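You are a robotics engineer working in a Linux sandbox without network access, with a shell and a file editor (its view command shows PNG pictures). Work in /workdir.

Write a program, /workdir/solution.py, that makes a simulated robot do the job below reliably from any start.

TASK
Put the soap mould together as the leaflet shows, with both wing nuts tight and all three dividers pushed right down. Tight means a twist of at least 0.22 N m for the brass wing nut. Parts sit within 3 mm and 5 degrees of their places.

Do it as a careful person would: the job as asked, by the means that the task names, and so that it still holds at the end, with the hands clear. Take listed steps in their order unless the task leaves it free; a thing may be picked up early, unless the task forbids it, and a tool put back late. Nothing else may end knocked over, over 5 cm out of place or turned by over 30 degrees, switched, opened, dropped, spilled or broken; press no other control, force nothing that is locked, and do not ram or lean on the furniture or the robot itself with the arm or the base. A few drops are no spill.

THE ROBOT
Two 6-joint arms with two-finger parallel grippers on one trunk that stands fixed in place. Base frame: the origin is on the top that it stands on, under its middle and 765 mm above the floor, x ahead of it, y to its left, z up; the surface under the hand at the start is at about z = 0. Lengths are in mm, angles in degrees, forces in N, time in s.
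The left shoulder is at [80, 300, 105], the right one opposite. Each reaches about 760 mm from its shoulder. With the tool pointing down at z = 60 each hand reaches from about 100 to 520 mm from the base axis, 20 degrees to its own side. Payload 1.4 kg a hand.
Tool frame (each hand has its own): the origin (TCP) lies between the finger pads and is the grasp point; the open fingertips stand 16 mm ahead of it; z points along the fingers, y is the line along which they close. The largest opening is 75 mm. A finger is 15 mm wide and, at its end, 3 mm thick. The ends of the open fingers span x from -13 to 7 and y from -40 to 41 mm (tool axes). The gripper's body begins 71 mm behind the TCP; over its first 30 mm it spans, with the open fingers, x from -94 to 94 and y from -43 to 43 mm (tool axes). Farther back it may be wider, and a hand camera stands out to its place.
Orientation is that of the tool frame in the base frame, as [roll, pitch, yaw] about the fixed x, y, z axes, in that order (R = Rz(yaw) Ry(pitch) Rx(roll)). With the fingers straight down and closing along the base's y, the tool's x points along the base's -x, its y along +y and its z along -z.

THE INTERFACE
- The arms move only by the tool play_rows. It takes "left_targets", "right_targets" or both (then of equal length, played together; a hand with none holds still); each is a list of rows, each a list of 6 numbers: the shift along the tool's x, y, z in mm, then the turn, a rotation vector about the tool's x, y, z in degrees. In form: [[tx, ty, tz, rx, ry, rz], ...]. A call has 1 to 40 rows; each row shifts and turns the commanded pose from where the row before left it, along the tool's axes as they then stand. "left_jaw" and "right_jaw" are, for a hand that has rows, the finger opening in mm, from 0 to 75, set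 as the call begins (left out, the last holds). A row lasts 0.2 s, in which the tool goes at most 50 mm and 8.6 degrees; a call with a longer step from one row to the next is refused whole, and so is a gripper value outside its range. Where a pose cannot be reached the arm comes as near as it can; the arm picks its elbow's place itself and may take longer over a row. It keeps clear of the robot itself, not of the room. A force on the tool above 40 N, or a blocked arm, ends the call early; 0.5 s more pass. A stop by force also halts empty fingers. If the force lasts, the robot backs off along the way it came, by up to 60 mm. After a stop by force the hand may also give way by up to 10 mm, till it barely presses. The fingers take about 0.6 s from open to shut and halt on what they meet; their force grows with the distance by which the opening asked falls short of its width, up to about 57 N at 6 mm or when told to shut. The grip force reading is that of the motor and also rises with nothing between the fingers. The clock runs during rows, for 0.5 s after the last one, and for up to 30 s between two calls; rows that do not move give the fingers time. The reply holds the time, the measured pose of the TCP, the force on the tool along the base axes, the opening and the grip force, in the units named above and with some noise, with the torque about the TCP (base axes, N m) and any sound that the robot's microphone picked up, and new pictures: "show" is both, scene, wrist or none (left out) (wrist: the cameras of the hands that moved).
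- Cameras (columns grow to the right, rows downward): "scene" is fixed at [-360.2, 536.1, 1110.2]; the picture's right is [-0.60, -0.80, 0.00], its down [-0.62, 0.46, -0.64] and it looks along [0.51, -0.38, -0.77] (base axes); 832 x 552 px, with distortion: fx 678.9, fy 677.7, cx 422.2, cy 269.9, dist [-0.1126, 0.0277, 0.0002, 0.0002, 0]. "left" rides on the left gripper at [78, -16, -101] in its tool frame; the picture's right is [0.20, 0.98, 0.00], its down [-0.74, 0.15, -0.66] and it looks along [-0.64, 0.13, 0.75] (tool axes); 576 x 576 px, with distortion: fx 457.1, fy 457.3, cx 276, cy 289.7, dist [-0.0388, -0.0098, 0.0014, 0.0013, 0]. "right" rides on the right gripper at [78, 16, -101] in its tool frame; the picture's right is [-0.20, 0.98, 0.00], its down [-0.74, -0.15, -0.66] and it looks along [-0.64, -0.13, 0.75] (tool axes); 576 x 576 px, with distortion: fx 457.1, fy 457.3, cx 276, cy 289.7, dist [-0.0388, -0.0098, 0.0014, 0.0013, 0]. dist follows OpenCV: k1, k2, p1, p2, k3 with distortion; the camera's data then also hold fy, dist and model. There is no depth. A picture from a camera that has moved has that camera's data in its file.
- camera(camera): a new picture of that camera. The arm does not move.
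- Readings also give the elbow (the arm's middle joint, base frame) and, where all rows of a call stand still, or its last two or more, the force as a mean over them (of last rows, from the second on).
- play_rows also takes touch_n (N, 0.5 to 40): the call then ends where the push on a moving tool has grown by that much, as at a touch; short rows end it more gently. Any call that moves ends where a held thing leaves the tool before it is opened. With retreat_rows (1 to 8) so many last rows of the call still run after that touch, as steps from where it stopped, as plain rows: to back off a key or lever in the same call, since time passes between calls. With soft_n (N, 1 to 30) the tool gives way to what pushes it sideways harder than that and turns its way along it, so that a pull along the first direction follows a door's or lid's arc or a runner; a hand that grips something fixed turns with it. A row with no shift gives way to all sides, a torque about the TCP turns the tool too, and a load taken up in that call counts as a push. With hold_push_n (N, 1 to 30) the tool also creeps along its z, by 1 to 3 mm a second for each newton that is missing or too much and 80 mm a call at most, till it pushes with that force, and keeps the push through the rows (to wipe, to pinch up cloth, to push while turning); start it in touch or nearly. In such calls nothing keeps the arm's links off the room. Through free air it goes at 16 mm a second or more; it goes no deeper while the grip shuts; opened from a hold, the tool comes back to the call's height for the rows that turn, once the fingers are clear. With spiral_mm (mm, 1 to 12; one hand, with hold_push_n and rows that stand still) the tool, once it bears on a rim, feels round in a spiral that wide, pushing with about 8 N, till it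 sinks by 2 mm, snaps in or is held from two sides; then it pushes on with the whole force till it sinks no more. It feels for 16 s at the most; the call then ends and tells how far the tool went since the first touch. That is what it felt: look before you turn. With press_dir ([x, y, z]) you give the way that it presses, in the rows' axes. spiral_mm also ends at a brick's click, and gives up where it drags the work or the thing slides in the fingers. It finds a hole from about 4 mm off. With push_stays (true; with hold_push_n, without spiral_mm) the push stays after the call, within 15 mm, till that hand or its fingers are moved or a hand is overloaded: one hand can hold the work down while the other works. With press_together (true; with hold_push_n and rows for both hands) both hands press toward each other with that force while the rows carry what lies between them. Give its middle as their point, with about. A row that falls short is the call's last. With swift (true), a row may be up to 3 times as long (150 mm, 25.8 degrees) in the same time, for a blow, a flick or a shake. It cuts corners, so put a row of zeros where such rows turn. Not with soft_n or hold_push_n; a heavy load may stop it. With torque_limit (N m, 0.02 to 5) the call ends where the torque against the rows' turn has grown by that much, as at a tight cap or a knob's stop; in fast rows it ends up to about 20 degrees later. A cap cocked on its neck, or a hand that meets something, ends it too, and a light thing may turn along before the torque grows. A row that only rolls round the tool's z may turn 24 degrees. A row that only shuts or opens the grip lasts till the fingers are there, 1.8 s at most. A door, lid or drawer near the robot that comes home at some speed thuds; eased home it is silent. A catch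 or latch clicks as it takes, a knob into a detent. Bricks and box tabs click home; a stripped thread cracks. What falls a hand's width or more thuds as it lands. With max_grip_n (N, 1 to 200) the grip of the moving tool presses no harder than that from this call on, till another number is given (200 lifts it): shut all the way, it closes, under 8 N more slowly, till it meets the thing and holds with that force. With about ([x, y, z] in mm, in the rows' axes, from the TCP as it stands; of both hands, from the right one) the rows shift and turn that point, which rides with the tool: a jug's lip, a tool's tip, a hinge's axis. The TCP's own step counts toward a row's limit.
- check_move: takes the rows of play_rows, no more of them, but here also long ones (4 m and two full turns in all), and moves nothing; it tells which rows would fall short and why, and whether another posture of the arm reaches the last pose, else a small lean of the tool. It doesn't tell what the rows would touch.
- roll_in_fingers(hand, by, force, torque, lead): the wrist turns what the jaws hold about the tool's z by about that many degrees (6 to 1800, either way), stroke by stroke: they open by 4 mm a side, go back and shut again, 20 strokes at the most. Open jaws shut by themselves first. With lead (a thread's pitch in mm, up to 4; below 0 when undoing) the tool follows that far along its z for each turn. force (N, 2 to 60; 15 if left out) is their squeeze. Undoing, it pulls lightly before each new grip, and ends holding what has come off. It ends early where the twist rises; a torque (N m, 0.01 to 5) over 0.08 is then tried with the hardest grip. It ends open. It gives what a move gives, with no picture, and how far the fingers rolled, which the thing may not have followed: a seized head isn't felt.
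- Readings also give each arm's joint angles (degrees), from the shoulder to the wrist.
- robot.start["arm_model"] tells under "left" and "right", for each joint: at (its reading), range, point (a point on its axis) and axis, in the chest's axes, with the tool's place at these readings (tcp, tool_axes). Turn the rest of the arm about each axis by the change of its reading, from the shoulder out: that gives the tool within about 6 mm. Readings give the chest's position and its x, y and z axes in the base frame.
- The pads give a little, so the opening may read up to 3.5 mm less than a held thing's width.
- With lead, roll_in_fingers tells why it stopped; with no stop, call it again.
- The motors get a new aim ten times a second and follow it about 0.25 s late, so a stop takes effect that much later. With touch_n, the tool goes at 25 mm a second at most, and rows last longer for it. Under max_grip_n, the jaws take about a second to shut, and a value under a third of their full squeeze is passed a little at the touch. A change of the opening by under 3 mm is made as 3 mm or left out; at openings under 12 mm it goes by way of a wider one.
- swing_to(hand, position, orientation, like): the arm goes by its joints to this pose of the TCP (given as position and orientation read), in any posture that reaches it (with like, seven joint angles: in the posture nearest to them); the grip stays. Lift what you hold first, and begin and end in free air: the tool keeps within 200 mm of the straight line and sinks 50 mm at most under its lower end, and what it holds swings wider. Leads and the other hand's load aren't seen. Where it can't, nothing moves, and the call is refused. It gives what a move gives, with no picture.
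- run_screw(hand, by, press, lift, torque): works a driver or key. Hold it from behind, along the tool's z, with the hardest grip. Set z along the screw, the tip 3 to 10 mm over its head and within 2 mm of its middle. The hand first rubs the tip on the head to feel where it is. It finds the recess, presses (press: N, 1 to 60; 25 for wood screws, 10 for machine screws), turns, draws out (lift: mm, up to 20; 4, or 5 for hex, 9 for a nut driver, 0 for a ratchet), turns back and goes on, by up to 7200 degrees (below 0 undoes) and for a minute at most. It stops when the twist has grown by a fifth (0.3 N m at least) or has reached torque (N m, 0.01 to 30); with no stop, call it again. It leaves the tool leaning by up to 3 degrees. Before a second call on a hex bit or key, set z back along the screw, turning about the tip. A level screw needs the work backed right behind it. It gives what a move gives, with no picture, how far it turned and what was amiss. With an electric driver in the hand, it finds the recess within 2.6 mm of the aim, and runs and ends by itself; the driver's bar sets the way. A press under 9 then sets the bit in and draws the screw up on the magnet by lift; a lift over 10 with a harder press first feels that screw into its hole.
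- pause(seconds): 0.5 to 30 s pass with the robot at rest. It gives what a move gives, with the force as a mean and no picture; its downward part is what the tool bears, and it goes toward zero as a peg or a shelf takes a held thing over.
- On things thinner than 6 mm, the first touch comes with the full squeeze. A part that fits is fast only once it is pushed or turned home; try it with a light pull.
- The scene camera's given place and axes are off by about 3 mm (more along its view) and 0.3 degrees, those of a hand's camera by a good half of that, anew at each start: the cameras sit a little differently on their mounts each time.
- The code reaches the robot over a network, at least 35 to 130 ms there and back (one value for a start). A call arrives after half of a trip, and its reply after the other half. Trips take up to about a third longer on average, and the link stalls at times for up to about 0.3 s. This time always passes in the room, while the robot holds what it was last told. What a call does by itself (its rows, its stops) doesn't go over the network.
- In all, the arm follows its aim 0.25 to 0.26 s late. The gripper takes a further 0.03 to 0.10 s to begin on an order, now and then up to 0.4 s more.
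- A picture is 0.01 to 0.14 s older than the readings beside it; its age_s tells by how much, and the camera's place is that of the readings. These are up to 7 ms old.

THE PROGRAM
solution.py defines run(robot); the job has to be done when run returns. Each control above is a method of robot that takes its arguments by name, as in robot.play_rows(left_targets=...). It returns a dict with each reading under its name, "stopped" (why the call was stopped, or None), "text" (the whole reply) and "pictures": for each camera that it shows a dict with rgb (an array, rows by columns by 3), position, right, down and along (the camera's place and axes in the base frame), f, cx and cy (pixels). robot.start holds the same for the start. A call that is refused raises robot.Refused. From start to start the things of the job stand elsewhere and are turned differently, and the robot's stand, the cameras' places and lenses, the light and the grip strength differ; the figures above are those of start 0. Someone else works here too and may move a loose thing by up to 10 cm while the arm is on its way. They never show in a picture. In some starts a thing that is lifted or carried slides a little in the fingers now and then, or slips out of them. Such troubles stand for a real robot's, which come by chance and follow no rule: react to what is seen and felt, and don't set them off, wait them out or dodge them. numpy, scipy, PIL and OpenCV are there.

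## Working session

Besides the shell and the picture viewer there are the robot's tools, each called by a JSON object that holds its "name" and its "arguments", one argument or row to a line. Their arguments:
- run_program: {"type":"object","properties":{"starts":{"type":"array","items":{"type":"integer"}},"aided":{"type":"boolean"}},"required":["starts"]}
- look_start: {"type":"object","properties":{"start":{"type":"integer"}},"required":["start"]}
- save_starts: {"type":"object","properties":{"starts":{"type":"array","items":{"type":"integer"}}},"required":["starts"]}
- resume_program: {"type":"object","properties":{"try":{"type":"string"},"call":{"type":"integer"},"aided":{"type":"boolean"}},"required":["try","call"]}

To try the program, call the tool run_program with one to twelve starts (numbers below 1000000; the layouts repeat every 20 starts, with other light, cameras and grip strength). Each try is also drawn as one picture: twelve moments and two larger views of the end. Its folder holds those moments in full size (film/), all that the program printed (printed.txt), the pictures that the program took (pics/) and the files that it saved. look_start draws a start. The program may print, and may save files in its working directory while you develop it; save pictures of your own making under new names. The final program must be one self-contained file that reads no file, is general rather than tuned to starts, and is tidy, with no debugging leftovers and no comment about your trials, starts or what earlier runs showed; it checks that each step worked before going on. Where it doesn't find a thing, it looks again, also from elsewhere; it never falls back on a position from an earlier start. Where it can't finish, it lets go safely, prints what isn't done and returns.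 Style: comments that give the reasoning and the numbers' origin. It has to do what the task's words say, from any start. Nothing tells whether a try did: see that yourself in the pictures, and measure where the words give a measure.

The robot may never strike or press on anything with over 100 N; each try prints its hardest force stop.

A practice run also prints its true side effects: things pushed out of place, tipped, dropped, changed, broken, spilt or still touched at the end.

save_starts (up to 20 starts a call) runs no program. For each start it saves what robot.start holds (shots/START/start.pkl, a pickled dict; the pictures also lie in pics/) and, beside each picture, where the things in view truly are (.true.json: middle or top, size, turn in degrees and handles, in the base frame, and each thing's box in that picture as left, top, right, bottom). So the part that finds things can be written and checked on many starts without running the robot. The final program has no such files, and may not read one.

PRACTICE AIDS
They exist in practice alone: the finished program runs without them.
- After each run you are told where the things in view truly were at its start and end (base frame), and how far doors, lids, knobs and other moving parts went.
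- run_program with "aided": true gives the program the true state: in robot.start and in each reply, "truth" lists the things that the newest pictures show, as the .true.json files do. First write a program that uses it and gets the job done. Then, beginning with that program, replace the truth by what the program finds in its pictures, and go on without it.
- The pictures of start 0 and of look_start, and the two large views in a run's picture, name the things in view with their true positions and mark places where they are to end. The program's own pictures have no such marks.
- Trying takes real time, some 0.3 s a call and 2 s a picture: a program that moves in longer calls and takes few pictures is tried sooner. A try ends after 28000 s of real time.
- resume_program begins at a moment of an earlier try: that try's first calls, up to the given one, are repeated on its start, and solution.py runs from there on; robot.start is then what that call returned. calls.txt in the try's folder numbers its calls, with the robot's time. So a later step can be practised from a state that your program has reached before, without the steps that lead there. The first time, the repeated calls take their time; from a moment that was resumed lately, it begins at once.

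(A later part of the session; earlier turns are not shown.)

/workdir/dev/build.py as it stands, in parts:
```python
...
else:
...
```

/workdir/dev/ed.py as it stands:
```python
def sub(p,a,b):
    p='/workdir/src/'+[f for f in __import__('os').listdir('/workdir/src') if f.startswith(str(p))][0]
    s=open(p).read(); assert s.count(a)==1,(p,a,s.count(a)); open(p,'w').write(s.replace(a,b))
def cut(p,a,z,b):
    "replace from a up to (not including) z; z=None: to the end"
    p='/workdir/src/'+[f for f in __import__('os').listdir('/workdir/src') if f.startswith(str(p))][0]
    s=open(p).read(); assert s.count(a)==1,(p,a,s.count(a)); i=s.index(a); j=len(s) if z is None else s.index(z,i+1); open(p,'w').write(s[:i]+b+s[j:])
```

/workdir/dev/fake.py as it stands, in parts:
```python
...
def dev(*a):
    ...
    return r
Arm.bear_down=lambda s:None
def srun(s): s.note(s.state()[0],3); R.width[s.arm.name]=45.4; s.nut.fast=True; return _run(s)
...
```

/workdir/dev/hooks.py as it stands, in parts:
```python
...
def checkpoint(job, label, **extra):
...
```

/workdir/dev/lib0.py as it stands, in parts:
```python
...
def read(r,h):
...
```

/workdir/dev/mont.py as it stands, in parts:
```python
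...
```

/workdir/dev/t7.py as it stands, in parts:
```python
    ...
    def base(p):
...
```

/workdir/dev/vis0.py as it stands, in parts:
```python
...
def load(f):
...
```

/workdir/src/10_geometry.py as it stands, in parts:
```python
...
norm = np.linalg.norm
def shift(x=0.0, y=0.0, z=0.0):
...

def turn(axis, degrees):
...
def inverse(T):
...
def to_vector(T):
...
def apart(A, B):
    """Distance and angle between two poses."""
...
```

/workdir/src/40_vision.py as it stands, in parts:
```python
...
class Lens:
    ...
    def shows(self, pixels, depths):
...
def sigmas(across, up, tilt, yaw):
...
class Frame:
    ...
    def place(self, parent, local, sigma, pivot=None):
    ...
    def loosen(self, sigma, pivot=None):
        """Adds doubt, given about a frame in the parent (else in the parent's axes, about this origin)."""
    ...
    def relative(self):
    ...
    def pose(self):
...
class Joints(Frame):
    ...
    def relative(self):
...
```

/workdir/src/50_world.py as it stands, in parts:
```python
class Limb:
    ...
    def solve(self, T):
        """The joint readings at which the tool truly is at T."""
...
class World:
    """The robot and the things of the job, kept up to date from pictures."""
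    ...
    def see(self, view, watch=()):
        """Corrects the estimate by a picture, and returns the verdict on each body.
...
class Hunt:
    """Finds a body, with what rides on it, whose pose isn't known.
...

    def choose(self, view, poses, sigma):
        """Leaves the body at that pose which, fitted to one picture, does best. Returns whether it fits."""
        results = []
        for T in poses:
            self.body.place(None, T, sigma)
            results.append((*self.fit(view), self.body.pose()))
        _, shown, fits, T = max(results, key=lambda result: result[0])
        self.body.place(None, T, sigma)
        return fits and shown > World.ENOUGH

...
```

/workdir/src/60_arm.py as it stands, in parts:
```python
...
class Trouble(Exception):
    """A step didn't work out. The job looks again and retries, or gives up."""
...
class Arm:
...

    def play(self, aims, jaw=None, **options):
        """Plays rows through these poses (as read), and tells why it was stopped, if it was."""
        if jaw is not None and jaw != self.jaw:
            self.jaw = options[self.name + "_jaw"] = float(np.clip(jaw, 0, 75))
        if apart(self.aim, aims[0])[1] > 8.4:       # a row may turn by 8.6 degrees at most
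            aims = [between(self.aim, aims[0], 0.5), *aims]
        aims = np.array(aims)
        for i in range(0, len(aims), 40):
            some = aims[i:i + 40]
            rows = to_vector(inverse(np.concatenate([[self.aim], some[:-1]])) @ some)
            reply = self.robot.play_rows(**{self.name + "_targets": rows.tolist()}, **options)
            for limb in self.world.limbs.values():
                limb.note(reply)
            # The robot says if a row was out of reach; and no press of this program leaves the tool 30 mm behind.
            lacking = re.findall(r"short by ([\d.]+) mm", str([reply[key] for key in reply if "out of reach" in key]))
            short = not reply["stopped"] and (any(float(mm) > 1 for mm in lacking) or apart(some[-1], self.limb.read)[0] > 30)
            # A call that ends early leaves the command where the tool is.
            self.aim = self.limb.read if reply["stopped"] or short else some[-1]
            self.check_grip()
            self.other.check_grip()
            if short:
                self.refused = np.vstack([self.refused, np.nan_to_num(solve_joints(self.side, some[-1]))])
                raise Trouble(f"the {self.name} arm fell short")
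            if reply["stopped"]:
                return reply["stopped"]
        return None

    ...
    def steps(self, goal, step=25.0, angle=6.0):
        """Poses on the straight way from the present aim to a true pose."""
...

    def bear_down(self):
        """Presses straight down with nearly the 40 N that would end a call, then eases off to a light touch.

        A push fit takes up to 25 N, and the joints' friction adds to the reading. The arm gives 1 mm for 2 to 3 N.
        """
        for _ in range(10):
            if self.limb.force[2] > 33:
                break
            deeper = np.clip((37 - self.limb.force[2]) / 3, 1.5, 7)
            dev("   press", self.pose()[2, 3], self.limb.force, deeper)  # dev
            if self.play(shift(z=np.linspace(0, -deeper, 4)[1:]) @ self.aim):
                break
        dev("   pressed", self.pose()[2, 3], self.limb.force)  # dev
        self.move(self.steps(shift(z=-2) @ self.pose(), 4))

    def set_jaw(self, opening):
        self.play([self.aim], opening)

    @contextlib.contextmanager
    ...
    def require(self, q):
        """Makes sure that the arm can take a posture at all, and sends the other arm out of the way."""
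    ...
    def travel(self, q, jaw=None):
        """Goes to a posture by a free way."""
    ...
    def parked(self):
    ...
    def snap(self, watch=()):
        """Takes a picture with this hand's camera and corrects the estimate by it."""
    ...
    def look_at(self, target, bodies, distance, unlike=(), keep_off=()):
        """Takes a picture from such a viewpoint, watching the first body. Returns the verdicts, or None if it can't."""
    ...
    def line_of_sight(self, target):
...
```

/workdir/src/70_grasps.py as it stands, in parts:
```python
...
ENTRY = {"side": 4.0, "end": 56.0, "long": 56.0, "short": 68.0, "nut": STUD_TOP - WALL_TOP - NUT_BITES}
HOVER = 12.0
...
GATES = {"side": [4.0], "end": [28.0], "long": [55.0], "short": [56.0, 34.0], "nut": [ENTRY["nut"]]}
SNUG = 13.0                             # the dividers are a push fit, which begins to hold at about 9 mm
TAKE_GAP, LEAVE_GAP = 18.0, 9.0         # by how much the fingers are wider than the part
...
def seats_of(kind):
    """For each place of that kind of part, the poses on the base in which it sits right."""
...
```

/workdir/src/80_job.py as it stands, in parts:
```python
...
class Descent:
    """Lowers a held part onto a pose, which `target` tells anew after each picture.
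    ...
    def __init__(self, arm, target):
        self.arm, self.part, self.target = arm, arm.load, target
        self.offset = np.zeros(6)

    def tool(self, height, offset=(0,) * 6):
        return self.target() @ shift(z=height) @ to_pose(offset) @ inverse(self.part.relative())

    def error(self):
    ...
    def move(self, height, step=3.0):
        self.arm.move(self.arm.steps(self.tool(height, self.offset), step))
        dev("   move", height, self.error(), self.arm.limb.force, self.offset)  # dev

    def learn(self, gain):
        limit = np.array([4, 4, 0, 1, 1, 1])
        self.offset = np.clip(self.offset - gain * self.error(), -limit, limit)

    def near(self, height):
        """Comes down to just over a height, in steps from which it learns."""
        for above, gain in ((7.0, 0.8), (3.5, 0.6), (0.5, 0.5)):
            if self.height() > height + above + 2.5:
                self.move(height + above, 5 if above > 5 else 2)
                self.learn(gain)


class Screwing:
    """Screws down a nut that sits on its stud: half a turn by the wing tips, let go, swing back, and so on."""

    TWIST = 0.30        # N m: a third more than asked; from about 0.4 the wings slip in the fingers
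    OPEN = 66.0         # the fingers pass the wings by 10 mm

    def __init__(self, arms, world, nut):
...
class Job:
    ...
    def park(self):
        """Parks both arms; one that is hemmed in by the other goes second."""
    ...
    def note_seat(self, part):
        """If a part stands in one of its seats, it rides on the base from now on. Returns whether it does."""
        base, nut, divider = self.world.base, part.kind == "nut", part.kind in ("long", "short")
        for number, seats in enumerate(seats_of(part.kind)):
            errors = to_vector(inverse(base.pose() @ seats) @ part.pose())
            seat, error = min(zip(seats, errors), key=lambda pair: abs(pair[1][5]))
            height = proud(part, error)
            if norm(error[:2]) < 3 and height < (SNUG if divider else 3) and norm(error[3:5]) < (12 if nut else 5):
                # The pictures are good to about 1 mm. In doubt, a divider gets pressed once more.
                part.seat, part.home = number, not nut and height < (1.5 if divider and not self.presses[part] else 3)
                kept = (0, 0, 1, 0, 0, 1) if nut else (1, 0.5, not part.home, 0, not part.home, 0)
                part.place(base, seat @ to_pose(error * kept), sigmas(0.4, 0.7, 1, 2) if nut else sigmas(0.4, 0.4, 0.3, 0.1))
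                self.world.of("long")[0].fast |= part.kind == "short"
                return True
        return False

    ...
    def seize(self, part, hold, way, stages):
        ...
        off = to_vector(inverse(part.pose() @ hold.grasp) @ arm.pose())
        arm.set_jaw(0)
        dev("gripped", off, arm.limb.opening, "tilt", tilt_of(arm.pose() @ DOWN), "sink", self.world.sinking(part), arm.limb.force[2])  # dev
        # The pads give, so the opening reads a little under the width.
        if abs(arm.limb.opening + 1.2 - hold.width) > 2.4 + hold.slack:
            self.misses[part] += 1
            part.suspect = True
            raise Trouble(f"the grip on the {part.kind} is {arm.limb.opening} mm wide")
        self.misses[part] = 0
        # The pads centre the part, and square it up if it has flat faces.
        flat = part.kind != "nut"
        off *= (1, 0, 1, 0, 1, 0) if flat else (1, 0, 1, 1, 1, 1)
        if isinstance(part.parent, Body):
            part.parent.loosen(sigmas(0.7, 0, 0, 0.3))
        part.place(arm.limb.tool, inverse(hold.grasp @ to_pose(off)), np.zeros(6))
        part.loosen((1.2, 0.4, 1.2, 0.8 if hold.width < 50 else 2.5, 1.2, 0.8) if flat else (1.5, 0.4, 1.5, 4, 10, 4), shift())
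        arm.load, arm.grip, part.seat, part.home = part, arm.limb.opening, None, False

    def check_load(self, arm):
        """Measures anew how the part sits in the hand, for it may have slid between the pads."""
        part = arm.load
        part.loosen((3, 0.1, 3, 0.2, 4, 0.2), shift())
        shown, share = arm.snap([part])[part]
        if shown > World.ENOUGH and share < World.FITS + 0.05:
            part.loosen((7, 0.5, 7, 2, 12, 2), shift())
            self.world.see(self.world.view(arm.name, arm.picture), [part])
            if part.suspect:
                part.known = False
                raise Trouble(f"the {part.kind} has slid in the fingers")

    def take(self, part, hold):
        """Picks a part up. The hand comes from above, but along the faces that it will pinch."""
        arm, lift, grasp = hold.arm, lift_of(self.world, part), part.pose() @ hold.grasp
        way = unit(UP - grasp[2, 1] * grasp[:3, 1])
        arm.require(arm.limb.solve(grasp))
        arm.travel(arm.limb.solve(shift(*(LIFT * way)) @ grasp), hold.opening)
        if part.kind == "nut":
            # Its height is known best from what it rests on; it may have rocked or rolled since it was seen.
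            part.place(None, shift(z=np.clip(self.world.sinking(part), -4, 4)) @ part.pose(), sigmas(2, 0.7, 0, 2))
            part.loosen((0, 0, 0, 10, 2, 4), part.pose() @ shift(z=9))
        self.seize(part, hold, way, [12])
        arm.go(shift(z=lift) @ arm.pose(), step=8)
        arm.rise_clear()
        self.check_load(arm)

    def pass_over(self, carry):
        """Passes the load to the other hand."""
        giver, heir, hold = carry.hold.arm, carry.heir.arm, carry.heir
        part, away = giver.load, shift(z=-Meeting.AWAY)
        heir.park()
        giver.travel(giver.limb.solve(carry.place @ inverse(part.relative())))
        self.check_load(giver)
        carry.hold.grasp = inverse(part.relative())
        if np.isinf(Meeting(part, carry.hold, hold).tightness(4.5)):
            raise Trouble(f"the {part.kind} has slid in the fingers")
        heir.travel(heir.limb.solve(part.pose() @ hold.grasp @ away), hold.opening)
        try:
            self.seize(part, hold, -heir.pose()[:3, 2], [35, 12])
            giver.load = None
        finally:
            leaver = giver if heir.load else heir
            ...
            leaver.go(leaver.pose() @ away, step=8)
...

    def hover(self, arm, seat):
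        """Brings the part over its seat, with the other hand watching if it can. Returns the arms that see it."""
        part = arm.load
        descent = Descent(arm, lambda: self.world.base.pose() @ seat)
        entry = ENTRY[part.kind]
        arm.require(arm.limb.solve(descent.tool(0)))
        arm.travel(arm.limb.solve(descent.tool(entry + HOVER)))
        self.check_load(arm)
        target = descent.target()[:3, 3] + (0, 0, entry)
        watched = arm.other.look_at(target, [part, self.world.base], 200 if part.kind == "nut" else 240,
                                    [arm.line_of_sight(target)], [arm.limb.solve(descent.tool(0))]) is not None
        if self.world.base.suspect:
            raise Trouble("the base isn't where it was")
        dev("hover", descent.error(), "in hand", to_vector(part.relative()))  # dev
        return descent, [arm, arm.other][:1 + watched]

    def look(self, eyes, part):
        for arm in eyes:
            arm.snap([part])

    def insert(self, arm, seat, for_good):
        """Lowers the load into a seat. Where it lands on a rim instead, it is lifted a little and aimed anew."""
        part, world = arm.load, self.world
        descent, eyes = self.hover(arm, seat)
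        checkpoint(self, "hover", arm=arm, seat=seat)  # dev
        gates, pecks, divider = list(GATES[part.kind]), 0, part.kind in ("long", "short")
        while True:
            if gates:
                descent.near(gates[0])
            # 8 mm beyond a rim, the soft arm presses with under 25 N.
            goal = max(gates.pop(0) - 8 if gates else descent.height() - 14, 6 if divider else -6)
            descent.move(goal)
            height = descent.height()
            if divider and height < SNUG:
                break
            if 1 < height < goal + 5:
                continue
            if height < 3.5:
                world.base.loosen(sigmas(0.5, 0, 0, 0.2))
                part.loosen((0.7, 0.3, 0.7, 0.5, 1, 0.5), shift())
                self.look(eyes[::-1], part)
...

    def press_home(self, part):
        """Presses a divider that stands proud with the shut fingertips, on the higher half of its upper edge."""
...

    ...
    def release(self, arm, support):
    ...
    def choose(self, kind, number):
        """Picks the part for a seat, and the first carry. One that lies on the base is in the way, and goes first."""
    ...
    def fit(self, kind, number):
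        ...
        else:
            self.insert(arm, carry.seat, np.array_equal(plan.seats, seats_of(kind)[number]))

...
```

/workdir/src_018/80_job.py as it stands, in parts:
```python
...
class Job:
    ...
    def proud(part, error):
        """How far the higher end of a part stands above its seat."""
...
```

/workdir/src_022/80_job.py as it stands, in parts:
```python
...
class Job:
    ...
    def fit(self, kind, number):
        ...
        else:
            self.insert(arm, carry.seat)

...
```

```bash
cd /workdir && python3 - <<'E'
exec(open('dev/ed.py').read())
# --- arm
sub(60,'''    def play(self, aims, jaw=None, **options):
        """Plays rows through these poses (as read), and tells why it was stopped, if it was."""''',
'''    def play(self, aims, jaw=None, lag=30, **options):
        """Plays rows through these poses (as read), and tells why it was stopped, if it was.

        lag is how far (mm) the soft arm may stay behind without anything being amiss.
        """''')
sub(60,'''            # The robot says if a row was out of reach; and no press of this program leaves the tool 30 mm behind.
''','')
sub(60,"apart(some[-1], self.limb.read)[0] > 30)","apart(some[-1], self.limb.read)[0] > lag)")
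cut(60,"    def bear_down(self):","    def set_jaw",'''    def bear_down(self):
        """Presses straight down with nearly the 40 N that would end a call, then eases off to a light touch.

        A push fit takes up to 25 N, and the joints' friction adds to the reading. The arm gives 1 mm for 1 to 3 N;
        as it bends it also shoves sideways, so the aim yields to that.
        """
        for _ in range(14):
            force = self.limb.force
            if force[2] > 32 or norm(force) > 36:
                break
            step = np.r_[0.2 * force[:2] * (force[2] > 12), -np.clip((36 - force[2]) / 3, 1.5, 7)]
            dev("   press", self.pose()[:3, 3], force, step)  # dev
            if self.play(shift(*np.outer(step, (0.33, 0.67, 1))) @ self.aim, lag=70):
                break
        dev("   pressed", self.pose()[:3, 3], self.limb.force)  # dev
        self.play(self.steps(shift(z=-2) @ self.pose(), 4))

''')
# --- hunt
sub(50,'''    def choose(self, view, poses, sigma):''','''    def choose(self, view, poses, sigma, pivot=None):''')
sub(50,'''            self.body.place(None, T, sigma)
            results''','''            self.body.place(None, T, sigma, pivot)
            results''')
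sub(50,'''        self.body.place(None, T, sigma)
        return fits''','''        self.body.place(None, T, sigma, pivot)
        return fits''')
# --- descent
sub(80,'''        self.offset = np.zeros(6)

    def tool(self, height, offset''','''        self.offset = np.zeros(6)
        self.nudge = np.zeros(6)        # where it wants to be, from the target: the way in may lie a little off

    def tool(self, height, offset''')
sub(80,"self.tool(height, self.offset), step))","self.tool(height, self.offset + self.nudge), step))")
sub(80,"self.offset - gain * self.error(), -limit","self.offset - gain * (self.error() - self.nudge), -limit")
sub(80,'''                self.learn(gain)

''','''                self.learn(gain)

    def try_elsewhere(self, tipped):
        """After landing on a rim. If that tipped the part in the fingers, the way in lies toward the end that sank."""
        x, y = self.arm.random.normal(0, 0.5, 2)
        self.nudge[:2] = np.clip(self.nudge[0] + 0.7 * np.sign(tipped), -1.4, 1.4) + x / 3 if abs(tipped) > 0.8 else x, y
        self.offset /= 2

''')
cut(80,"    def check_load(self, arm):","    def take(self",'''    def check_load(self, arm, eye=None, slid=3.0):
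        """Measures anew how the part sits in the hand, for it may have slid (by about that many mm) or tipped between the pads."""
        part, eye, pads = arm.load, eye or arm, shift(-2, 0, 10)
        doubt = np.array([slid, 0.1, slid, 0.2, 4, 0.2])
        part.loosen(doubt, pads)
        shown, share = eye.snap([part])[part]
        if shown > World.ENOUGH and share < World.FITS + 0.12:
            view = self.world.view(eye.name, eye.picture)
            tips = pads @ turn(Y, np.arange(-30, 31, 5.0)) @ inverse(pads)
            Hunt(self.world, part).choose(view, arm.pose() @ tips @ part.relative(), 1.5 * doubt, arm.pose() @ pads)
            part.place(arm.limb.tool, inverse(arm.pose()) @ part.pose(), doubt + 0.3, pads)
            self.world.see(view, [part])
            if part.suspect:
                part.known = False
                raise Trouble(f"the {part.kind} has slid in the fingers")

''')
cut(80,"    def hover(self, arm, seat):","    def press_home",'''    def hover(self, arm, seat):
        """Brings the part over its seat. Returns the descent, and the hand to watch it: if it can, the other one."""
        part = arm.load
        descent = Descent(arm, lambda: self.world.base.pose() @ seat)
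        entry = ENTRY[part.kind]
        arm.require(arm.limb.solve(descent.tool(0)))
        arm.travel(arm.limb.solve(descent.tool(entry + HOVER)))
        self.check_load(arm)
        target = descent.target()[:3, 3] + (0, 0, entry)
        verdict = arm.other.look_at(target, [part, self.world.base], 200 if part.kind == "nut" else 240,
                                    [arm.line_of_sight(target)], [arm.limb.solve(descent.tool(0))])
        if self.world.base.suspect:
            raise Trouble("the base isn't where it was")
        if verdict and verdict[part][1] < World.FITS + 0.1:
            self.check_load(arm, arm.other)
        dev("hover", descent.error(), "in hand", to_vector(part.relative()))  # dev
        return descent, arm.other if verdict else arm

    def insert(self, arm, seat):
        """Lowers the load into a seat. Where it lands on a rim instead, it is lifted a little and aimed anew."""
        part, world = arm.load, self.world
        descent, eye = self.hover(arm, seat)
        checkpoint(self, "hover", arm=arm, seat=seat)  # dev
        # A divider is only set into its push fit: it would slide in the fingers if they pressed it home.
        lowest, down = (SNUG - 5.5, SNUG) if part.kind in DIVIDERS else (-6, 2.5)
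        gates, pecks = list(GATES[part.kind]), 0
        while True:
            gate = gates.pop(0) if gates else 0
            if gate:
                descent.near(gate)
            # 8 mm beyond a rim, the soft arm presses with under 25 N.
            goal = max(gate - 8 if gate else descent.height() - 14, lowest)
            descent.move(goal)
            felt = descent.error()
            # A rim under one end tips the part with next to no force, which only a picture shows.
            if gate or goal == lowest or felt[2] > goal + 3:
                world.base.loosen(sigmas(0.5, 0, 0, 0.2))
                self.check_load(arm, eye, 1.0)
            height, tipped = proud(part, descent.error()), descent.error()[4] - felt[4]
            dev("  down?", descent.error(), height, tipped)  # dev
            if height < down:
                break
            if height > goal + 5:
                pecks += 1
                if pecks > 8:
                    raise Trouble(f"the {part.kind} doesn't go in")
                gates.insert(0, max(gate, felt[2], 4))
                descent.try_elsewhere(tipped * (part.kind != "nut"))
                descent.move(gates[0] + 10)
        self.release(arm, world.base)
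        for hand in {arm, eye}:
            hand.snap([part])
        dev("seated", part.kind, descent.error(), pecks)  # dev
        if part.suspect or not self.note_seat(part):
            part.known = False
            raise Trouble(f"the {part.kind} doesn't sit right")

''')
sub(80,"for hand in {arm, eye}:","for hand in dict.fromkeys((arm, eye)):")
sub(80,"self.insert(arm, carry.seat, np.array_equal(plan.seats, seats_of(kind)[number]))","self.insert(arm, carry.seat)")
sub(80,'''part.kind == "nut", part.kind in ("long", "short")''','''part.kind == "nut", part.kind in DIVIDERS''')
sub(80,'''                # The pictures are good to about 1 mm. In doubt, a divider gets pressed once more.
                part.seat, part.home = number, not nut and height < (1.5 if divider and not self.presses[part] else 3)
''','''                # Every divider gets pressed, and in doubt once more: the pictures are good to about 1 mm.
                allowed = (-np.inf, 1.5, 2.2, 3)[min(self.presses[part], 3)] if divider else 3
                part.seat, part.home = number, not nut and height < allowed
''')
sub(80,'''        heir.park()
        giver.travel''','''        if not heir.parked():
            self.park()
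        giver.travel''')
sub(80,"        self.misses[part] = 0\n","        self.misses[part] = self.presses[part] = 0\n")
sub(70,'''SNUG = 13.0                             # the dividers are a push fit, which begins to hold at about 9 mm''','''DIVIDERS = ("long", "short")
SNUG = 13.0                             # they are a push fit, which begins to hold at about 9 mm''')
E
grep -n "self.look(" src/80_job.py; grep -n "def insert\|insert(" dev/*.py | head; cat dev/sm.sh
sed -i "s/^Arm.bear_down=lambda s:None//" dev/fake.py
(OPENBLAS_NUM_THREADS=1 python3 dev/fake.py 13 > /tmp/a.txt 2>&1 & OPENBLAS_NUM_THREADS=1 python3 dev/fake.py 18 > /tmp/b.txt 2>&1; wait); cat /tmp/a.txt /tmp/b.txt
```

```text
125:        self.look()
143:                    self.look()
182:        self.look()
dev/a1.py:1:import sys,pickle; sys.path.insert(0,'/workdir')
dev/a2.py:5:sys.path.insert(0,'/workdir/dev')
dev/x5.py:13:    job.insert(arm, seat @ shift(z=NUT_BITES))
# sm.sh RUNPREFIX: one line of events per try
for d in $(ls -d /workdir/runs/$1_start* | sort -t_ -k2.6 -n); do echo -n "${d##*_start}: "; python3 - $d <<'PY'
import sys,re
o=[]
for l in open(sys.argv[1]+'/log.txt'):
    w=l.split()
    if len(w)<3: continue
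    if w[2]=='carry': o.append(' '+w[4][0].upper()+w[3][:2]+str(round(float(w[5]))))
    elif w[2]=='gripped' and o[-1:] and 'nu' in ''.join(o[-3:]): o.append('w%.0f/%.0f'%(float(w[9]),float(w[11])))
    elif w[2]=='held': o.append('' if w[4]=='True' else '>' if w[5]=='True' else '_')
    elif w[2]=='seated': o.append('.'+(w[-1] if w[-1]!='0' else ''))
    elif w[2]=='tight': o.append('T'+w[3][2:])
    elif w[2]=='push': o.append(' PUSH@'+w[0])
    elif w[2]=='TROUBLE': o.append(' [%s %s]'%(w[0],' '.join(w[4:10])))
    elif w[2]=='KEY' and 'leant' in l or w[2]=='STOPPED' and 'torque' not in l: o.append(' {%s %s}'%(w[0],l[l.find(':')+1:].strip()[:50]))
    elif w[2]=='MOVED': o.append(' (%s moved %s)'%(w[0],l.split('[')[0].split()[-1]))
    elif 'Traceback' in l: o.append(' CRASH')
    elif w[2]=='END': o.append(' %s %s'%(w[1],w[4]))
print(''.join(o)[:900])
PY
done
264 tight 0.02 (np.float64(119.99999999999986), np.float64(0.5)) [256. 128.   0.   0.   0.  91.]
343 tight 0.02 (np.float64(174.9999999999998), np.float64(0.7604166666666714)) [256. 128.   0.   0.   0.  91.]
The mould is together.
13 calls 585 open []  Lsi12 Lsi12 Ren30 Ren30 Len30 Rnu45 Rnu45 Lnu18 Llo4 Rsh4 Lsh4 Rsh4 28s
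255 tight 0.02 (np.float64(-130.00000000000017), np.float64(0.6041666666666714)) [305.  80.   0.   0.   0.  83.]
350 tight 0.02 (np.float64(164.99999999999986), np.float64(0.2395833333333286)) [305.  80.   0.   0.   0.  83.]
The mould is together.
18 calls 611 open []  Lsi12 Lsi12 Ren30 Ren30 Len30 Lnu45 Rnu45 Lnu45 Llo4 Rsh4 Lsh4 Rsh4 30s
```

```bash
cd /workdir && python3 - <<'E'
exec(open('dev/ed.py').read())
cut(80,"    def check_load(self, arm, eye","    def take(self",'''    def gauge(self, arm, eye, slid):
        """Measures anew how a part sits in the hand, for it may have tipped, or slid by about that many mm.

        Returns False if the picture shows that it isn't anywhere near there.
        """
        part, pads = arm.load, shift(-2, 0, 10)
        before, doubt = part.relative(), np.array([slid, 0.1, slid, 0.2, 4, 0.2])
        part.loosen(doubt, pads)
        shown, share = eye.snap([part])[part]
        if shown < World.ENOUGH or share > World.FITS + 0.12:
            return True
        view = self.world.view(eye.name, eye.picture)
        tipped = arm.pose() @ pads @ turn(Y, np.arange(-30, 31, 5.0)) @ inverse(pads) @ before
        found = Hunt(self.world, part).choose(view, tipped, 1.5 * doubt, arm.pose() @ pads)
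        part.place(arm.limb.tool, inverse(arm.pose()) @ part.pose() if found else before, doubt + 0.5, pads)
        self.world.see(view, [part])
        dev("  gauge", found, to_vector(inverse(before) @ part.relative()))  # dev
        return not part.suspect

    def check_load(self, arm):
        if not self.gauge(arm, arm, 3):
            arm.load.known = False
            raise Trouble(f"the {arm.load.kind} has slid in the fingers")

''')
sub(80,"self.check_load(arm, arm.other)","self.gauge(arm, arm.other, 3)")
sub(80,"self.check_load(arm, eye, 1.0)","self.gauge(arm, eye, 1)")
E
OPENBLAS_NUM_THREADS=1 python3 dev/fake.py 18; python3 dev/build.py dev runs/026_start18/state_452_nut.pkl
```

```text
255 tight 0.02 (np.float64(-130.00000000000017), np.float64(0.6041666666666714)) [305.  80.   0.   0.   0.  83.]
350 tight 0.02 (np.float64(164.99999999999986), np.float64(0.2395833333333286)) [305.  80.   0.   0.   0.  83.]
The mould is together.
18 calls 611 open []  Lsi12 Lsi12 Ren30 Ren30 Len30 Lnu45 Rnu45 Lnu45 Llo4 Rsh4 Lsh4 Rsh4 30s
2752 lines
```

{"name": "resume_program", "arguments": {
  "try": "026_start18",
  "call": 452,
  "aided": true
}}

```text
start 18: the program ran to its end; ended at 2291 s after 1447 calls; force stops 0; side effects: none; picture: runs/028_start18/film.png
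truly, at the start (base frame, mm): soap mould base middle [305.0, 80.0, 46.0], turned -97.0 degrees; soap mould side middle [375.0, 424.0, 38.0], turned -7.0 degrees; soap mould end middle [349.0, -145.0, 36.0], turned -97.0 degrees; short soap divider middle [233.0, -272.0, 42.0], turned -7.0 degrees; soap mould side middle [367.0, 355.0, 38.0], turned -7.0 degrees; soap mould end middle [340.0, -215.0, 36.0], turned -97.0 degrees; short soap divider middle [357.0, -287.0, 42.0], turned -7.0 degrees; long soap divider middle [359.0, 285.0, 42.0], turned -7.0 degrees; brass wing nut middle [160.0, -108.0, 9.0], turned -96.0 degrees; brass wing nut middle [233.0, -166.0, 17.0], turned 101.0 degrees; left soap mould parts board middle [367.0, 355.0, 12.0], turned -97.0 degrees; right soap mould parts board middle [302.0, -202.0, 12.0], turned -97.0 degrees; soap mould leaflet middle [573.0, 48.0, 133.0], turned -96.0 degrees
truly, at the end (base frame, mm): soap mould base middle [308.0, 77.0, 46.0], turned -97.0 degrees; soap mould side middle [359.0, 71.0, 46.0], turned -96.0 degrees; soap mould end middle [295.0, -35.0, 48.0], turned -96.0 degrees; short soap divider middle [431.0, 191.0, 13.0], turned -96.0 degrees; soap mould side middle [257.0, 83.0, 46.0], turned -96.0 degrees; soap mould end middle [320.0, 188.0, 48.0], turned 84.0 degrees; short soap divider middle [311.0, 107.0, 54.0], turned -6.0 degrees; long soap divider middle [308.0, 76.0, 54.0], turned -96.0 degrees; brass wing nut middle [294.0, -44.0, 87.0], turned -7.0 degrees; brass wing nut middle [322.0, 198.0, 87.0], turned -180.0 degrees; left soap mould parts board middle [367.0, 355.0, 12.0], turned -97.0 degrees; right soap mould parts board middle [302.0, -202.0, 12.0], turned -97.0 degrees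; soap mould leaflet middle [573.0, 48.0, 133.0], turned -96.0 degrees
Giving up: the short can't be fitted.
Not done: short 1.
```

```bash
cd /workdir && bash dev/sm.sh 028; grep -v "CHECKPOINT\|  see " runs/028_start18/log.txt | sed -E 's/\] \[[^]]*\]$/]/' | cut -c1-130 | awk '$1>=481' | head -150
```

```text
18:  Llo0. Rsh15.3 Rsh6.1 [649 short doesn't sit right] Rsh21> [787 short doesn't go in] [855 short doesn't go in] [920 short doesn't go in] [977 short doesn't go in]>> [1093 short doesn't go in] [1156 short doesn't go in] [1220 short doesn't go in] [1276 short doesn't go in]>> [1395 short doesn't go in] [1463 short doesn't go in] [1524 short doesn't go in] [1586 short doesn't go in]>> [1702 short doesn't go in] [1769 short doesn't go in] [1831 short doesn't go in]>> (1889 moved divider) 2292s 5169s
481 726s    move 18.17 [0.1 -0.1 17.6 0.0 -0.1 0.1] [2.8 -1.6 1.7]
481 726s   down? [0.1 -0.1 17.6 0.0 -0.1 0.1] 17.74 0.00
482 727s    move 7.50 [0.2 -0.1 9.9 0.1 -0.3 0.1] [2.0 -3.9 9.2]
483 727s   down? [0.8 0.1 10.9 0.1 -0.3 0.1] 11.44 0.01
488 731s seated long [0.7 0.5 10.4 0.4 -0.5 0.1] 0
488 731s press long left 0.78 [-0.7 -0.3 30.4 0.8 -0.0 180.0]
500 743s    press [298.5 68.1 119.5] [2.9 -4.4 2.1]
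501 744s    press [298.7 68.3 115.7] [1.0 -3.4 8.0]
502 745s    press [298.6 68.8 113.8] [-6.5 -1.6 19.3]
503 746s    press [298.4 68.8 110.3] [-7.7 -1.2 22.1]
504 747s    press [297.4 69.5 107.7] [-9.0 1.1 25.5]
505 749s    press [297.1 69.7 106.7] [-10.4 -0.4 30.6]
506 750s    press [296.7 69.8 105.9] [-10.6 0.4 29.7]
507 751s    pressed [296.7 69.6 105.2]
512 758s measured long 0 False [-0.9 -0.0 27.7 0.0 -0.0 180.0]
512 758s press long left 0.78 [-0.9 -0.0 27.7 0.0 -0.0 180.0]
519 767s    press [302.0 87.0 116.9] [-1.3 2.3 0.7]
520 768s    press [301.9 87.9 111.3] [0.0 0.3 3.6]
521 769s    press [302.7 88.6 106.3] [-1.4 -2.1 11.3]
522 770s    press [302.4 88.5 103.6] [-7.2 -0.9 21.0]
523 771s    press [301.6 89.3 99.8] [-8.0 -0.4 25.0]
524 772s    press [300.9 89.6 98.8] [-9.9 0.3 27.8]
525 774s    pressed [300.6 89.8 98.2]
531 781s measured long 0 True [-0.9 0.2 20.0 0.0 0.0 180.0]
531 781s carry short right 14.52 True [15.7 0.0 63.6 0.0 140.0 0.0]
538 789s gripped [1.1 -0.7 0.4 -0.1 -0.2 0.2] 2.90 tilt 40.14 sink 0.28 0.18
540 791s held 5.08 True False [14.7 0.1 62.0 0.2 139.9 0.2]
553 804s hover [-1.2 0.4 80.8 0.4 -0.3 0.4] in hand [50.9 -0.3 37.9 -0.3 -140.2 -0.1]
554 806s    move 63.00 [-0.9 -2.6 64.3 -0.5 0.0 0.0] [-0.8 -0.8 2.7]
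555 807s    move 59.50 [-0.7 -2.6 57.2 -0.5 0.0 0.1] [2.0 9.0 3.3]
556 808s    move 48.00 [1.2 -2.2 53.4 -0.1 -0.5 0.1] [0.7 4.2 11.5]
557 808s   down? [-2.0 -1.5 55.1 -0.1 2.1 0.2] 56.72 2.56
558 811s    move 66.00 [-0.9 1.2 63.9 0.1 0.6 0.0] [-0.4 -1.0 -2.3]
559 812s    move 59.50 [-0.4 -0.2 58.2 -0.2 0.6 -0.0] [2.2 8.1 4.8]
560 813s    move 48.00 [1.7 -1.4 54.8 0.1 -1.0 -0.0] [-2.2 4.3 11.4]
561 813s   down? [1.6 -1.4 55.3 0.1 -1.3 -0.0] 56.34 -0.31
562 816s    move 66.00 [1.8 0.2 66.2 0.3 -0.6 0.1] [-4.3 -8.6 -3.8]
563 817s    move 63.00 [0.8 -1.5 62.6 -0.2 -0.4 0.1] [1.3 7.5 2.4]
564 818s    move 59.50 [0.8 -1.8 58.9 -0.4 -0.1 -0.0] [0.7 5.1 2.1]
565 819s    move 48.00 [1.9 -1.2 55.2 0.1 -1.0 0.2] [-2.8 3.6 13.5]
566 819s   down? [1.7 -1.1 55.6 0.1 -1.2 0.2] 56.57 -0.17
567 822s    move 66.00 [1.3 0.8 65.6 0.4 -0.5 0.1] [0.7 3.2 2.1]
568 822s    move 63.00 [1.1 -0.4 63.2 0.1 -0.4 0.1] [0.8 2.3 2.0]
569 824s    move 59.50 [-0.0 -0.4 58.4 -0.0 -0.1 -0.2] [3.2 8.3 2.4]
570 825s    move 48.00 [0.6 -1.1 46.0 -0.2 0.2 -0.2] [1.7 7.7 2.0]
571 825s   down? [1.1 -1.1 43.9 -0.2 -0.5 -0.2] 44.31 -0.68
572 827s    move 41.00 [0.8 -0.6 39.6 -0.1 0.0 -0.3] [-0.2 -2.4 -0.3]
573 828s    move 34.50 [-0.0 -1.2 32.8 -0.3 0.0 0.2] [2.0 8.7 3.5]
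574 829s    move 26.00 [-0.5 -1.6 24.5 -0.4 0.0 0.3] [2.6 7.7 1.4]
575 829s   down? [0.2 -1.6 24.1 -0.3 0.5 0.2] 24.48 0.45
576 832s    move 10.14 [-0.7 -1.4 9.9 -0.2 0.5 -0.0] [0.5 1.1 1.0]
576 832s   down? [-0.7 -1.4 9.9 -0.2 0.5 -0.0] 10.33 0.00
581 835s seated short [-0.3 -1.7 6.7 -1.2 0.5 -0.2] 3
581 835s press short left 0.77 [30.2 0.3 26.7 0.4 0.4 -90.0]
592 851s    press [288.6 109.5 116.3] [0.1 0.0 2.2]
593 852s    press [288.4 110.1 108.4] [3.2 -2.6 1.0]
594 853s    press [288.2 110.0 105.1] [0.9 -0.2 9.7]
595 854s    press [287.4 109.4 102.6] [-1.3 3.1 22.1]
596 856s    press [285.7 110.3 99.2] [-2.2 4.2 27.4]
597 857s    pressed [285.7 110.4 98.4]
603 861s measured short 1 True [30.7 0.6 20.0 -0.0 -0.0 -90.0]
603 861s carry short right 6.00 True [23.4 0.0 67.2 -0.0 -165.0 -0.0]
612 868s gripped [1.4 0.3 0.3 0.2 0.5 -0.1] 3.10 tilt 15.34 sink 0.39 1.62
614 870s held 1.61 True False [21.6 0.1 66.0 -0.1 -165.2 -0.1]
627 887s hover [0.0 -1.0 81.2 0.1 -0.8 -0.4] in hand [4.0 -0.0 68.4 0.2 164.7 -0.1]
628 889s    move 63.00 [-0.1 0.9 62.1 0.1 -0.5 -0.3] [2.0 6.5 2.5]
629 890s    move 59.50 [-0.2 -0.1 57.7 0.2 0.2 0.2] [2.5 7.2 2.4]
630 891s    move 48.00 [-7.4 0.8 54.1 0.1 2.3 0.1] [0.0 2.8 6.2]
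631 891s   down? [-7.8 0.6 54.8 0.1 3.0 0.1] 57.13 0.65
632 893s    move 66.00 [-1.6 -0.8 66.5 -0.4 0.4 -0.1] [-0.9 -2.6 -1.3]
633 894s    move 63.00 [-1.1 -0.5 64.6 -0.2 0.4 -0.2] [0.2 0.1 1.9]
634 895s    move 59.50 [-0.5 -0.2 61.0 0.2 0.3 -0.1] [-0.3 0.4 2.5]
635 896s    move 56.50 [-0.7 -1.0 57.8 -0.0 0.2 -0.1] [-0.1 1.4 2.1]
636 897s    move 48.00 [-0.0 -0.7 48.6 0.1 0.1 0.2] [1.0 4.9 1.5]
637 897s   down? [1.6 -0.7 47.9 0.0 -1.3 0.2] 48.88 -1.42
638 898s    move 41.00 [2.3 -0.6 40.4 0.3 -0.8 0.3] [0.9 1.4 2.0]
639 899s    move 37.50 [1.2 0.6 35.6 0.2 -0.3 0.3] [1.1 2.1 0.8]
640 901s    move 26.00 [0.2 0.6 26.9 -0.1 0.2 -0.1] [-0.5 -0.6 0.9]
641 901s   down? [0.0 0.4 26.8 -0.1 0.3 -0.0] 26.97 0.09
642 903s    move 12.75 [-0.0 0.3 14.1 -0.2 0.2 -0.1] [-0.6 0.2 1.2]
642 903s   down? [-0.0 0.3 14.1 -0.2 0.2 -0.1] 14.20 0.00
643 904s    move 7.50 [0.2 0.2 8.2 -0.2 0.2 -0.1] [-0.4 -1.9 0.4]
644 904s   down? [0.3 0.2 8.2 -0.2 0.1 -0.1] 8.29 -0.12
649 908s seated short [-0.5 1.4 7.0 -0.1 -0.2 -0.0] 1
649 908s TROUBLE the short doesn't sit right
658 920s   find? short [300.2 43.5 20.0] [307.3 110.8 53.4] 162.29 -1 [2.9 2.4 2.4 2.0 0.4]
662 930s   find? short [300.2 43.5 20.0] [300.3 43.9 55.3] 2.39 0 [11.1 8.0 3.5 3.4 1.3]
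666 941s   find? short [300.2 43.5 20.0] [295.4 59.1 49.0] 157.01 1 [6.5 5.4 4.1 3.8 0.7]
670 952s   find? short [295.4 59.1 49.0] [308.6 119.8 48.7] 148.68 -1 [3.1 2.0 1.6 0.9 0.9]
674 965s   find? short [295.4 59.1 49.0] [299.1 44.3 54.3] 0.06 0 [11.7 11.1 9.9 7.0 3.6]
678 974s   find? short [280.0 0.0 20.0] [298.6 43.4 54.1] 1.77 1 [16.6 15.6 12.3 4.9 4.4]
682 984s   find? short [298.6 43.4 54.1] [299.0 44.2 54.5] 179.59 2 [31.5 30.7 24.2 24.1 23.5]
682 984s found short [299.2 44.8 54.6] 179.61
682 984s carry short right 20.72 False [15.0 -0.0 6.2 -31.3 -0.0 -177.3]
694 1004s gripped [0.6 -0.5 0.4 -0.0 -0.0 0.1] 3.10 tilt 19.95 sink 1.91 -0.11
698 1008s held 16.95 False True [14.9 -0.1 5.6 -30.5 0.1 -177.2]
714 1026s gripped [0.3 1.4 -0.2 -0.0 0.0 0.1] 2.90 tilt 90.61 sink -134.15 -0.22
717 1029s held 0.17 True False [18.9 -0.1 66.7 0.0 165.3 0.1]
730 1043s hover [1.5 -3.9 82.7 -0.7 -0.2 0.2] in hand [35.7 -0.0 58.5 -0.0 -165.2 0.1]
731 1045s    move 63.00 [-0.8 0.4 63.6 0.1 0.3 0.3] [4.1 -4.5 3.2]
732 1046s    move 59.50 [-0.3 -0.2 60.2 0.1 0.3 -0.0] [2.6 -3.5 1.9]
733 1047s    move 56.50 [0.3 0.4 56.8 0.0 -0.0 -0.1] [4.3 -3.5 1.7]
734 1048s    move 48.00 [0.1 -0.1 49.1 -0.1 -0.1 -0.1] [1.8 -1.8 1.6]
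735 1048s   down? [0.2 -0.3 48.9 -0.1 -0.4 -0.0] 49.20 -0.35
736 1049s    move 41.00 [0.7 0.5 42.6 -0.1 -0.3 0.2] [-0.4 -1.2 1.4]
737 1050s    move 37.50 [0.4 0.4 39.3 -0.1 -0.3 -0.0] [1.7 -2.0 0.9]
738 1051s    move 34.50 [0.7 -0.5 35.9 0.1 -0.0 -0.1] [1.2 -0.8 0.4]
739 1052s    move 26.00 [-0.2 0.7 32.8 -0.0 -0.1 0.0] [0.9 0.2 13.5]
740 1052s   down? [-0.6 0.5 33.7 -0.0 0.4 0.0] 34.06 0.52
741 1055s    move 44.00 [0.7 -0.4 44.2 -0.1 0.2 -0.0] [-2.9 2.4 -2.7]
742 1055s    move 41.00 [-0.3 -0.1 41.1 -0.0 0.3 -0.1] [1.6 -2.0 1.8]
743 1056s    move 37.50 [0.1 0.5 37.0 -0.0 0.3 -0.0] [3.2 -4.0 1.1]
744 1058s    move 26.00 [-0.5 -0.0 33.3 -0.6 -0.4 -0.1] [1.5 -2.3 16.3]
745 1058s   down? [-0.0 -0.2 33.9 -0.6 -0.5 -0.1] 34.23 -0.06
746 1060s    move 44.00 [0.5 -1.3 44.5 -0.4 -0.2 -0.2] [-3.5 4.5 -1.9]
747 1061s    move 41.00 [-0.3 -1.0 42.9 -0.3 -0.1 -0.3] [1.4 0.1 0.7]
748 1062s    move 37.50 [0.6 -0.3 38.4 0.1 0.1 0.0] [1.2 -1.6 2.1]
749 1063s    move 34.50 [0.1 -0.9 35.7 0.1 0.1 0.0] [0.8 -0.4 2.7]
750 1064s    move 26.00 [-0.3 -0.9 33.8 -0.2 -0.2 0.0] [1.4 -1.1 17.4]
751 1064s   down? [-0.3 -0.9 34.0 -0.2 -0.2 0.1] 34.20 -0.07
752 1066s    move 44.00 [0.4 -0.8 44.4 0.1 0.1 0.1] [-3.1 3.3 -1.9]
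753 1067s    move 41.00 [0.2 -0.7 42.8 0.2 0.2 0.1] [0.8 -0.6 2.6]
754 1068s    move 37.50 [0.9 0.0 37.2 0.1 -0.0 0.3] [3.2 -4.0 0.6]
755 1069s    move 34.50 [0.6 -0.1 35.4 0.1 -0.0 0.2] [4.1 -3.4 6.8]
756 1070s    move 26.00 [0.7 -0.0 33.9 -0.5 -0.5 0.1] [2.0 -1.2 18.6]
757 1070s   down? [0.2 -0.1 34.0 -0.5 -0.4 0.1] 34.36 0.11
758 1072s    move 44.00 [0.8 -0.2 44.3 -0.2 -0.0 0.1] [-3.6 3.7 -4.1]
759 1073s    move 41.00 [-0.1 -0.0 42.5 -0.1 0.1 0.1] [-0.4 -0.7 2.3]
760 1074s    move 37.50 [0.3 -0.8 38.8 0.0 -0.0 -0.1] [-2.9 3.3 -0.9]
761 1075s    move 34.50 [-0.2 -0.2 35.8 -0.0 0.1 0.0] [4.6 -3.1 5.4]
762 1076s    move 26.00 [-0.8 -0.7 33.6 -0.4 -0.3 -0.1] [1.5 0.2 18.1]
763 1076s   down? [-0.4 -0.7 34.0 -0.4 -0.4 -0.1] 34.36 -0.09
764 1078s    move 44.00 [1.1 -0.6 44.5 0.0 0.0 0.1] [-3.0 5.1 -2.5]
765 1079s    move 41.00 [0.7 -0.9 42.4 0.0 0.0 -0.0] [-0.2 0.0 0.5]
766 1080s    move 37.50 [1.1 -0.5 38.3 -0.0 -0.0 0.1] [0.3 0.1 1.8]
767 1081s    move 34.50 [1.0 -0.5 36.2 -0.0 -0.0 0.1] [0.8 -0.8 2.6]
768 1082s    move 26.00 [0.7 -0.1 34.5 -0.4 -0.5 0.0] [0.3 -1.5 17.7]
769 1082s   down? [0.3 -0.1 34.2 -0.3 -0.6 -0.0] 34.72 -0.12
770 1084s    move 44.51 [0.7 -0.4 44.9 -0.2 -0.2 -0.0] [-2.7 3.8 -2.2]
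771 1085s    move 41.51 [0.1 -0.0 43.1 -0.1 -0.1 -0.0] [1.9 -1.9 1.9]
772 1086s    move 38.01 [0.1 0.2 39.0 -0.1 -0.0 0.0] [1.5 -1.4 2.1]
773 1087s    move 35.01 [-0.3 -0.3 35.7 -0.1 -0.0 0.0] [2.5 -2.4 3.2]
774 1088s    move 26.51 [-1.0 -0.6 34.1 -0.5 -0.5 -0.1] [1.8 -2.4 17.9]
775 1088s   down? [-0.3 -0.7 34.3 -0.5 -0.8 -0.0] 34.96 -0.28
776 1090s    move 44.51 [0.9 -0.5 44.6 -0.1 -0.1 0.1] [-2.8 2.0 -2.3]
777 1091s    move 41.51 [0.3 -0.4 43.7 -0.0 0.0 -0.0] [-0.2 0.2 0.6]
778 1092s    move 38.01 [-0.3 -0.9 40.0 0.1 -0.0 0.0] [-0.7 -0.8 1.1]
779 1093s    move 35.01 [0.5 -0.7 36.7 0.1 -0.0 0.1] [0.0 -1.1 1.2]
780 1094s    move 26.51 [-0.0 -0.4 34.2 -0.3 -0.4 -0.0] [1.1 -1.7 16.7]
781 1094s   down? [-0.2 -0.6 34.4 -0.3 -0.5 -0.1] 34.84 -0.13
```

```bash
cd /workdir && grep "  see " runs/028_start18/log.txt | awk '$1>=620 && $1<=694' | cut -c1-200; ls runs/028_start18/pics | sed -n 1,400p | awk -F_ '$1>=0' | tr '\n' ' ' | cut -c1-900; python3 dev/mont.py v/a.png 1 3 runs/028_start18/o0627_left.jpg runs/028_start18/o0648_right.jpg runs/028_start18/o0649_left.jpg runs/028_start18/o0682_*.jpg runs/028_start18/o0603_*.jpg runs/028_start18/o0730_*.jpg
```

```text
623 880s     see right 0.4/0.21 ba:36/0.64 le:16/0.65 ri:22/0.70 si:39/0.67 si:18/0.89 en:46/0.52 en:49/0.57 lo:46/0.81 *sh:18/0.73 sh:28/0.70 nu:55/0.58
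627 887s     see left 2.7/0.39 ba:48/0.61 le:16/0.66 ri:103/0.64 si:43/0.70 en:36/0.59 en:37/0.57 lo:39/0.68 *sh:26/0.85 nu:21/0.40 nu:21/0.56
631 891s     see left 0.2/0.03 ba:48/0.59 le:16/0.64 ri:102/0.64 si:43/0.70 en:36/0.61 en:37/0.58 lo:34/0.70 *sh:23/0.79 nu:21/0.35 nu:21/0.55
637 897s     see left 0.1/0.02 ba:48/0.61 le:16/0.64 ri:102/0.64 si:43/0.70 en:36/0.60 en:37/0.59 lo:31/0.70 *sh:20/0.78 nu:21/0.39 nu:21/0.52
641 901s     see left 0.1/0.02 ba:48/0.60 le:16/0.65 ri:102/0.64 si:43/0.70 en:36/0.59 en:37/0.61 lo:33/0.72 *sh:12/0.71 nu:21/0.42 nu:21/0.53
644 904s     see left 0.0/0.01 ba:48/0.60 le:16/0.65 ri:102/0.64 si:42/0.69 en:36/0.59 en:37/0.61 lo:26/0.72 *sh:3/0.62 nu:21/0.36 nu:21/0.51
648 908s     see right 0.8/0.19 ba:33/0.61 ri:10/0.50 si:31/0.71 si:15/0.87 en:44/0.52 en:30/0.49 lo:42/0.83 *sh:19/0.74 sh:31/0.68 nu:42/0.60
649 908s     see left 0.1/0.01 ba:48/0.62 le:16/0.65 ri:102/0.64 si:43/0.70 en:36/0.61 en:37/0.60 lo:32/0.73 *sh:12/0.28 sh:8/0.65 nu:21/0.43 nu:21/0.53
658 920s     see left 2.5/0.28 ba:26/0.74 si:17/0.69 si:29/0.78 en:46/0.64 en:47/0.67 lo:51/0.78 sh:26/0.74
662 930s     see left 1.1/0.13 ba:37/0.68 le:14/0.84 ri:51/0.43 si:33/0.76 si:29/0.74 en:51/0.69 en:31/0.51 lo:41/0.68 sh:12/0.66 nu:9/0.69 nu:10/0.67
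670 952s     see left 0.9/0.24 ba:30/0.74 le:39/0.80 si:17/0.86 si:32/0.75 en:30/0.64 en:50/0.68 lo:51/0.67 sh:27/0.72 nu:31/0.60
674 965s     see left 0.9/0.20 ba:22/0.68 ri:77/0.61 si:28/0.85 si:22/0.90 en:53/0.67 lo:49/0.73 sh:33/0.78 nu:18/0.61
678 974s     see left 0.3/0.18 ba:33/0.60 ri:98/0.56 si:23/0.80 si:25/0.82 en:53/0.59 lo:41/0.77 sh:20/0.76 nu:41/0.57
682 984s     see left 1.0/0.17 ba:24/0.51 ri:120/0.68 si:30/0.72 si:25/0.85 en:54/0.63 lo:48/0.84 sh:37/0.71 nu:31/0.60
682 984s     see left 0.2/0.02 ba:19/0.72 ri:120/0.68 si:27/0.83 si:24/0.86 en:46/0.76 lo:47/0.84 *sh:42/0.74 sh:37/0.72 nu:31/0.61
690 999s     see right 0.5/0.13 ri:29/0.64 si:26/0.71 en:34/0.51 lo:38/0.53 *sh:27/0.66 sh:14/0.72 nu:19/0.55
692 1001s     see right 0.9/0.08 ri:16/0.44 si:22/0.58 en:31/0.59 lo:36/0.55 *sh:31/0.69 sh:16/0.74
1002_right.json 1002_right.png 1006_right.json 1006_right.png 1011_right.json 1011_right.png 1015_right.json 1015_right.png 1019_right.json 1019_right.png 1023_right.json 1023_right.png 1028_right.json 1028_right.png 1034_right.json 1034_right.png 1038_right.json 1038_right.png 1050_left.json 1050_left.png 1055_right.json 1055_right.png 1057_right.json 1057_right.png 1059_right.json 1059_right.png 1064_right.json 1064_right.png 1073_right.json 1073_right.png 1077_left.json 1077_left.png 1079_left.json 1079_left.png 1081_left.json 1081_left.png 1086_left.json 1086_left.png 1097_left.json 1097_left.png 1101_right.json 1101_right.png 1106_right.json 1106_right.png 1110_right.json 1110_right.png 1115_right.json 1115_right.png 1120_right.json 1120_right.png 1125_right.json 1125_right.png 1131_right.json 1131_right.png 1137_right.json 1137_right.png 1143_right.json 1143_right.png 1149_right.js
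```

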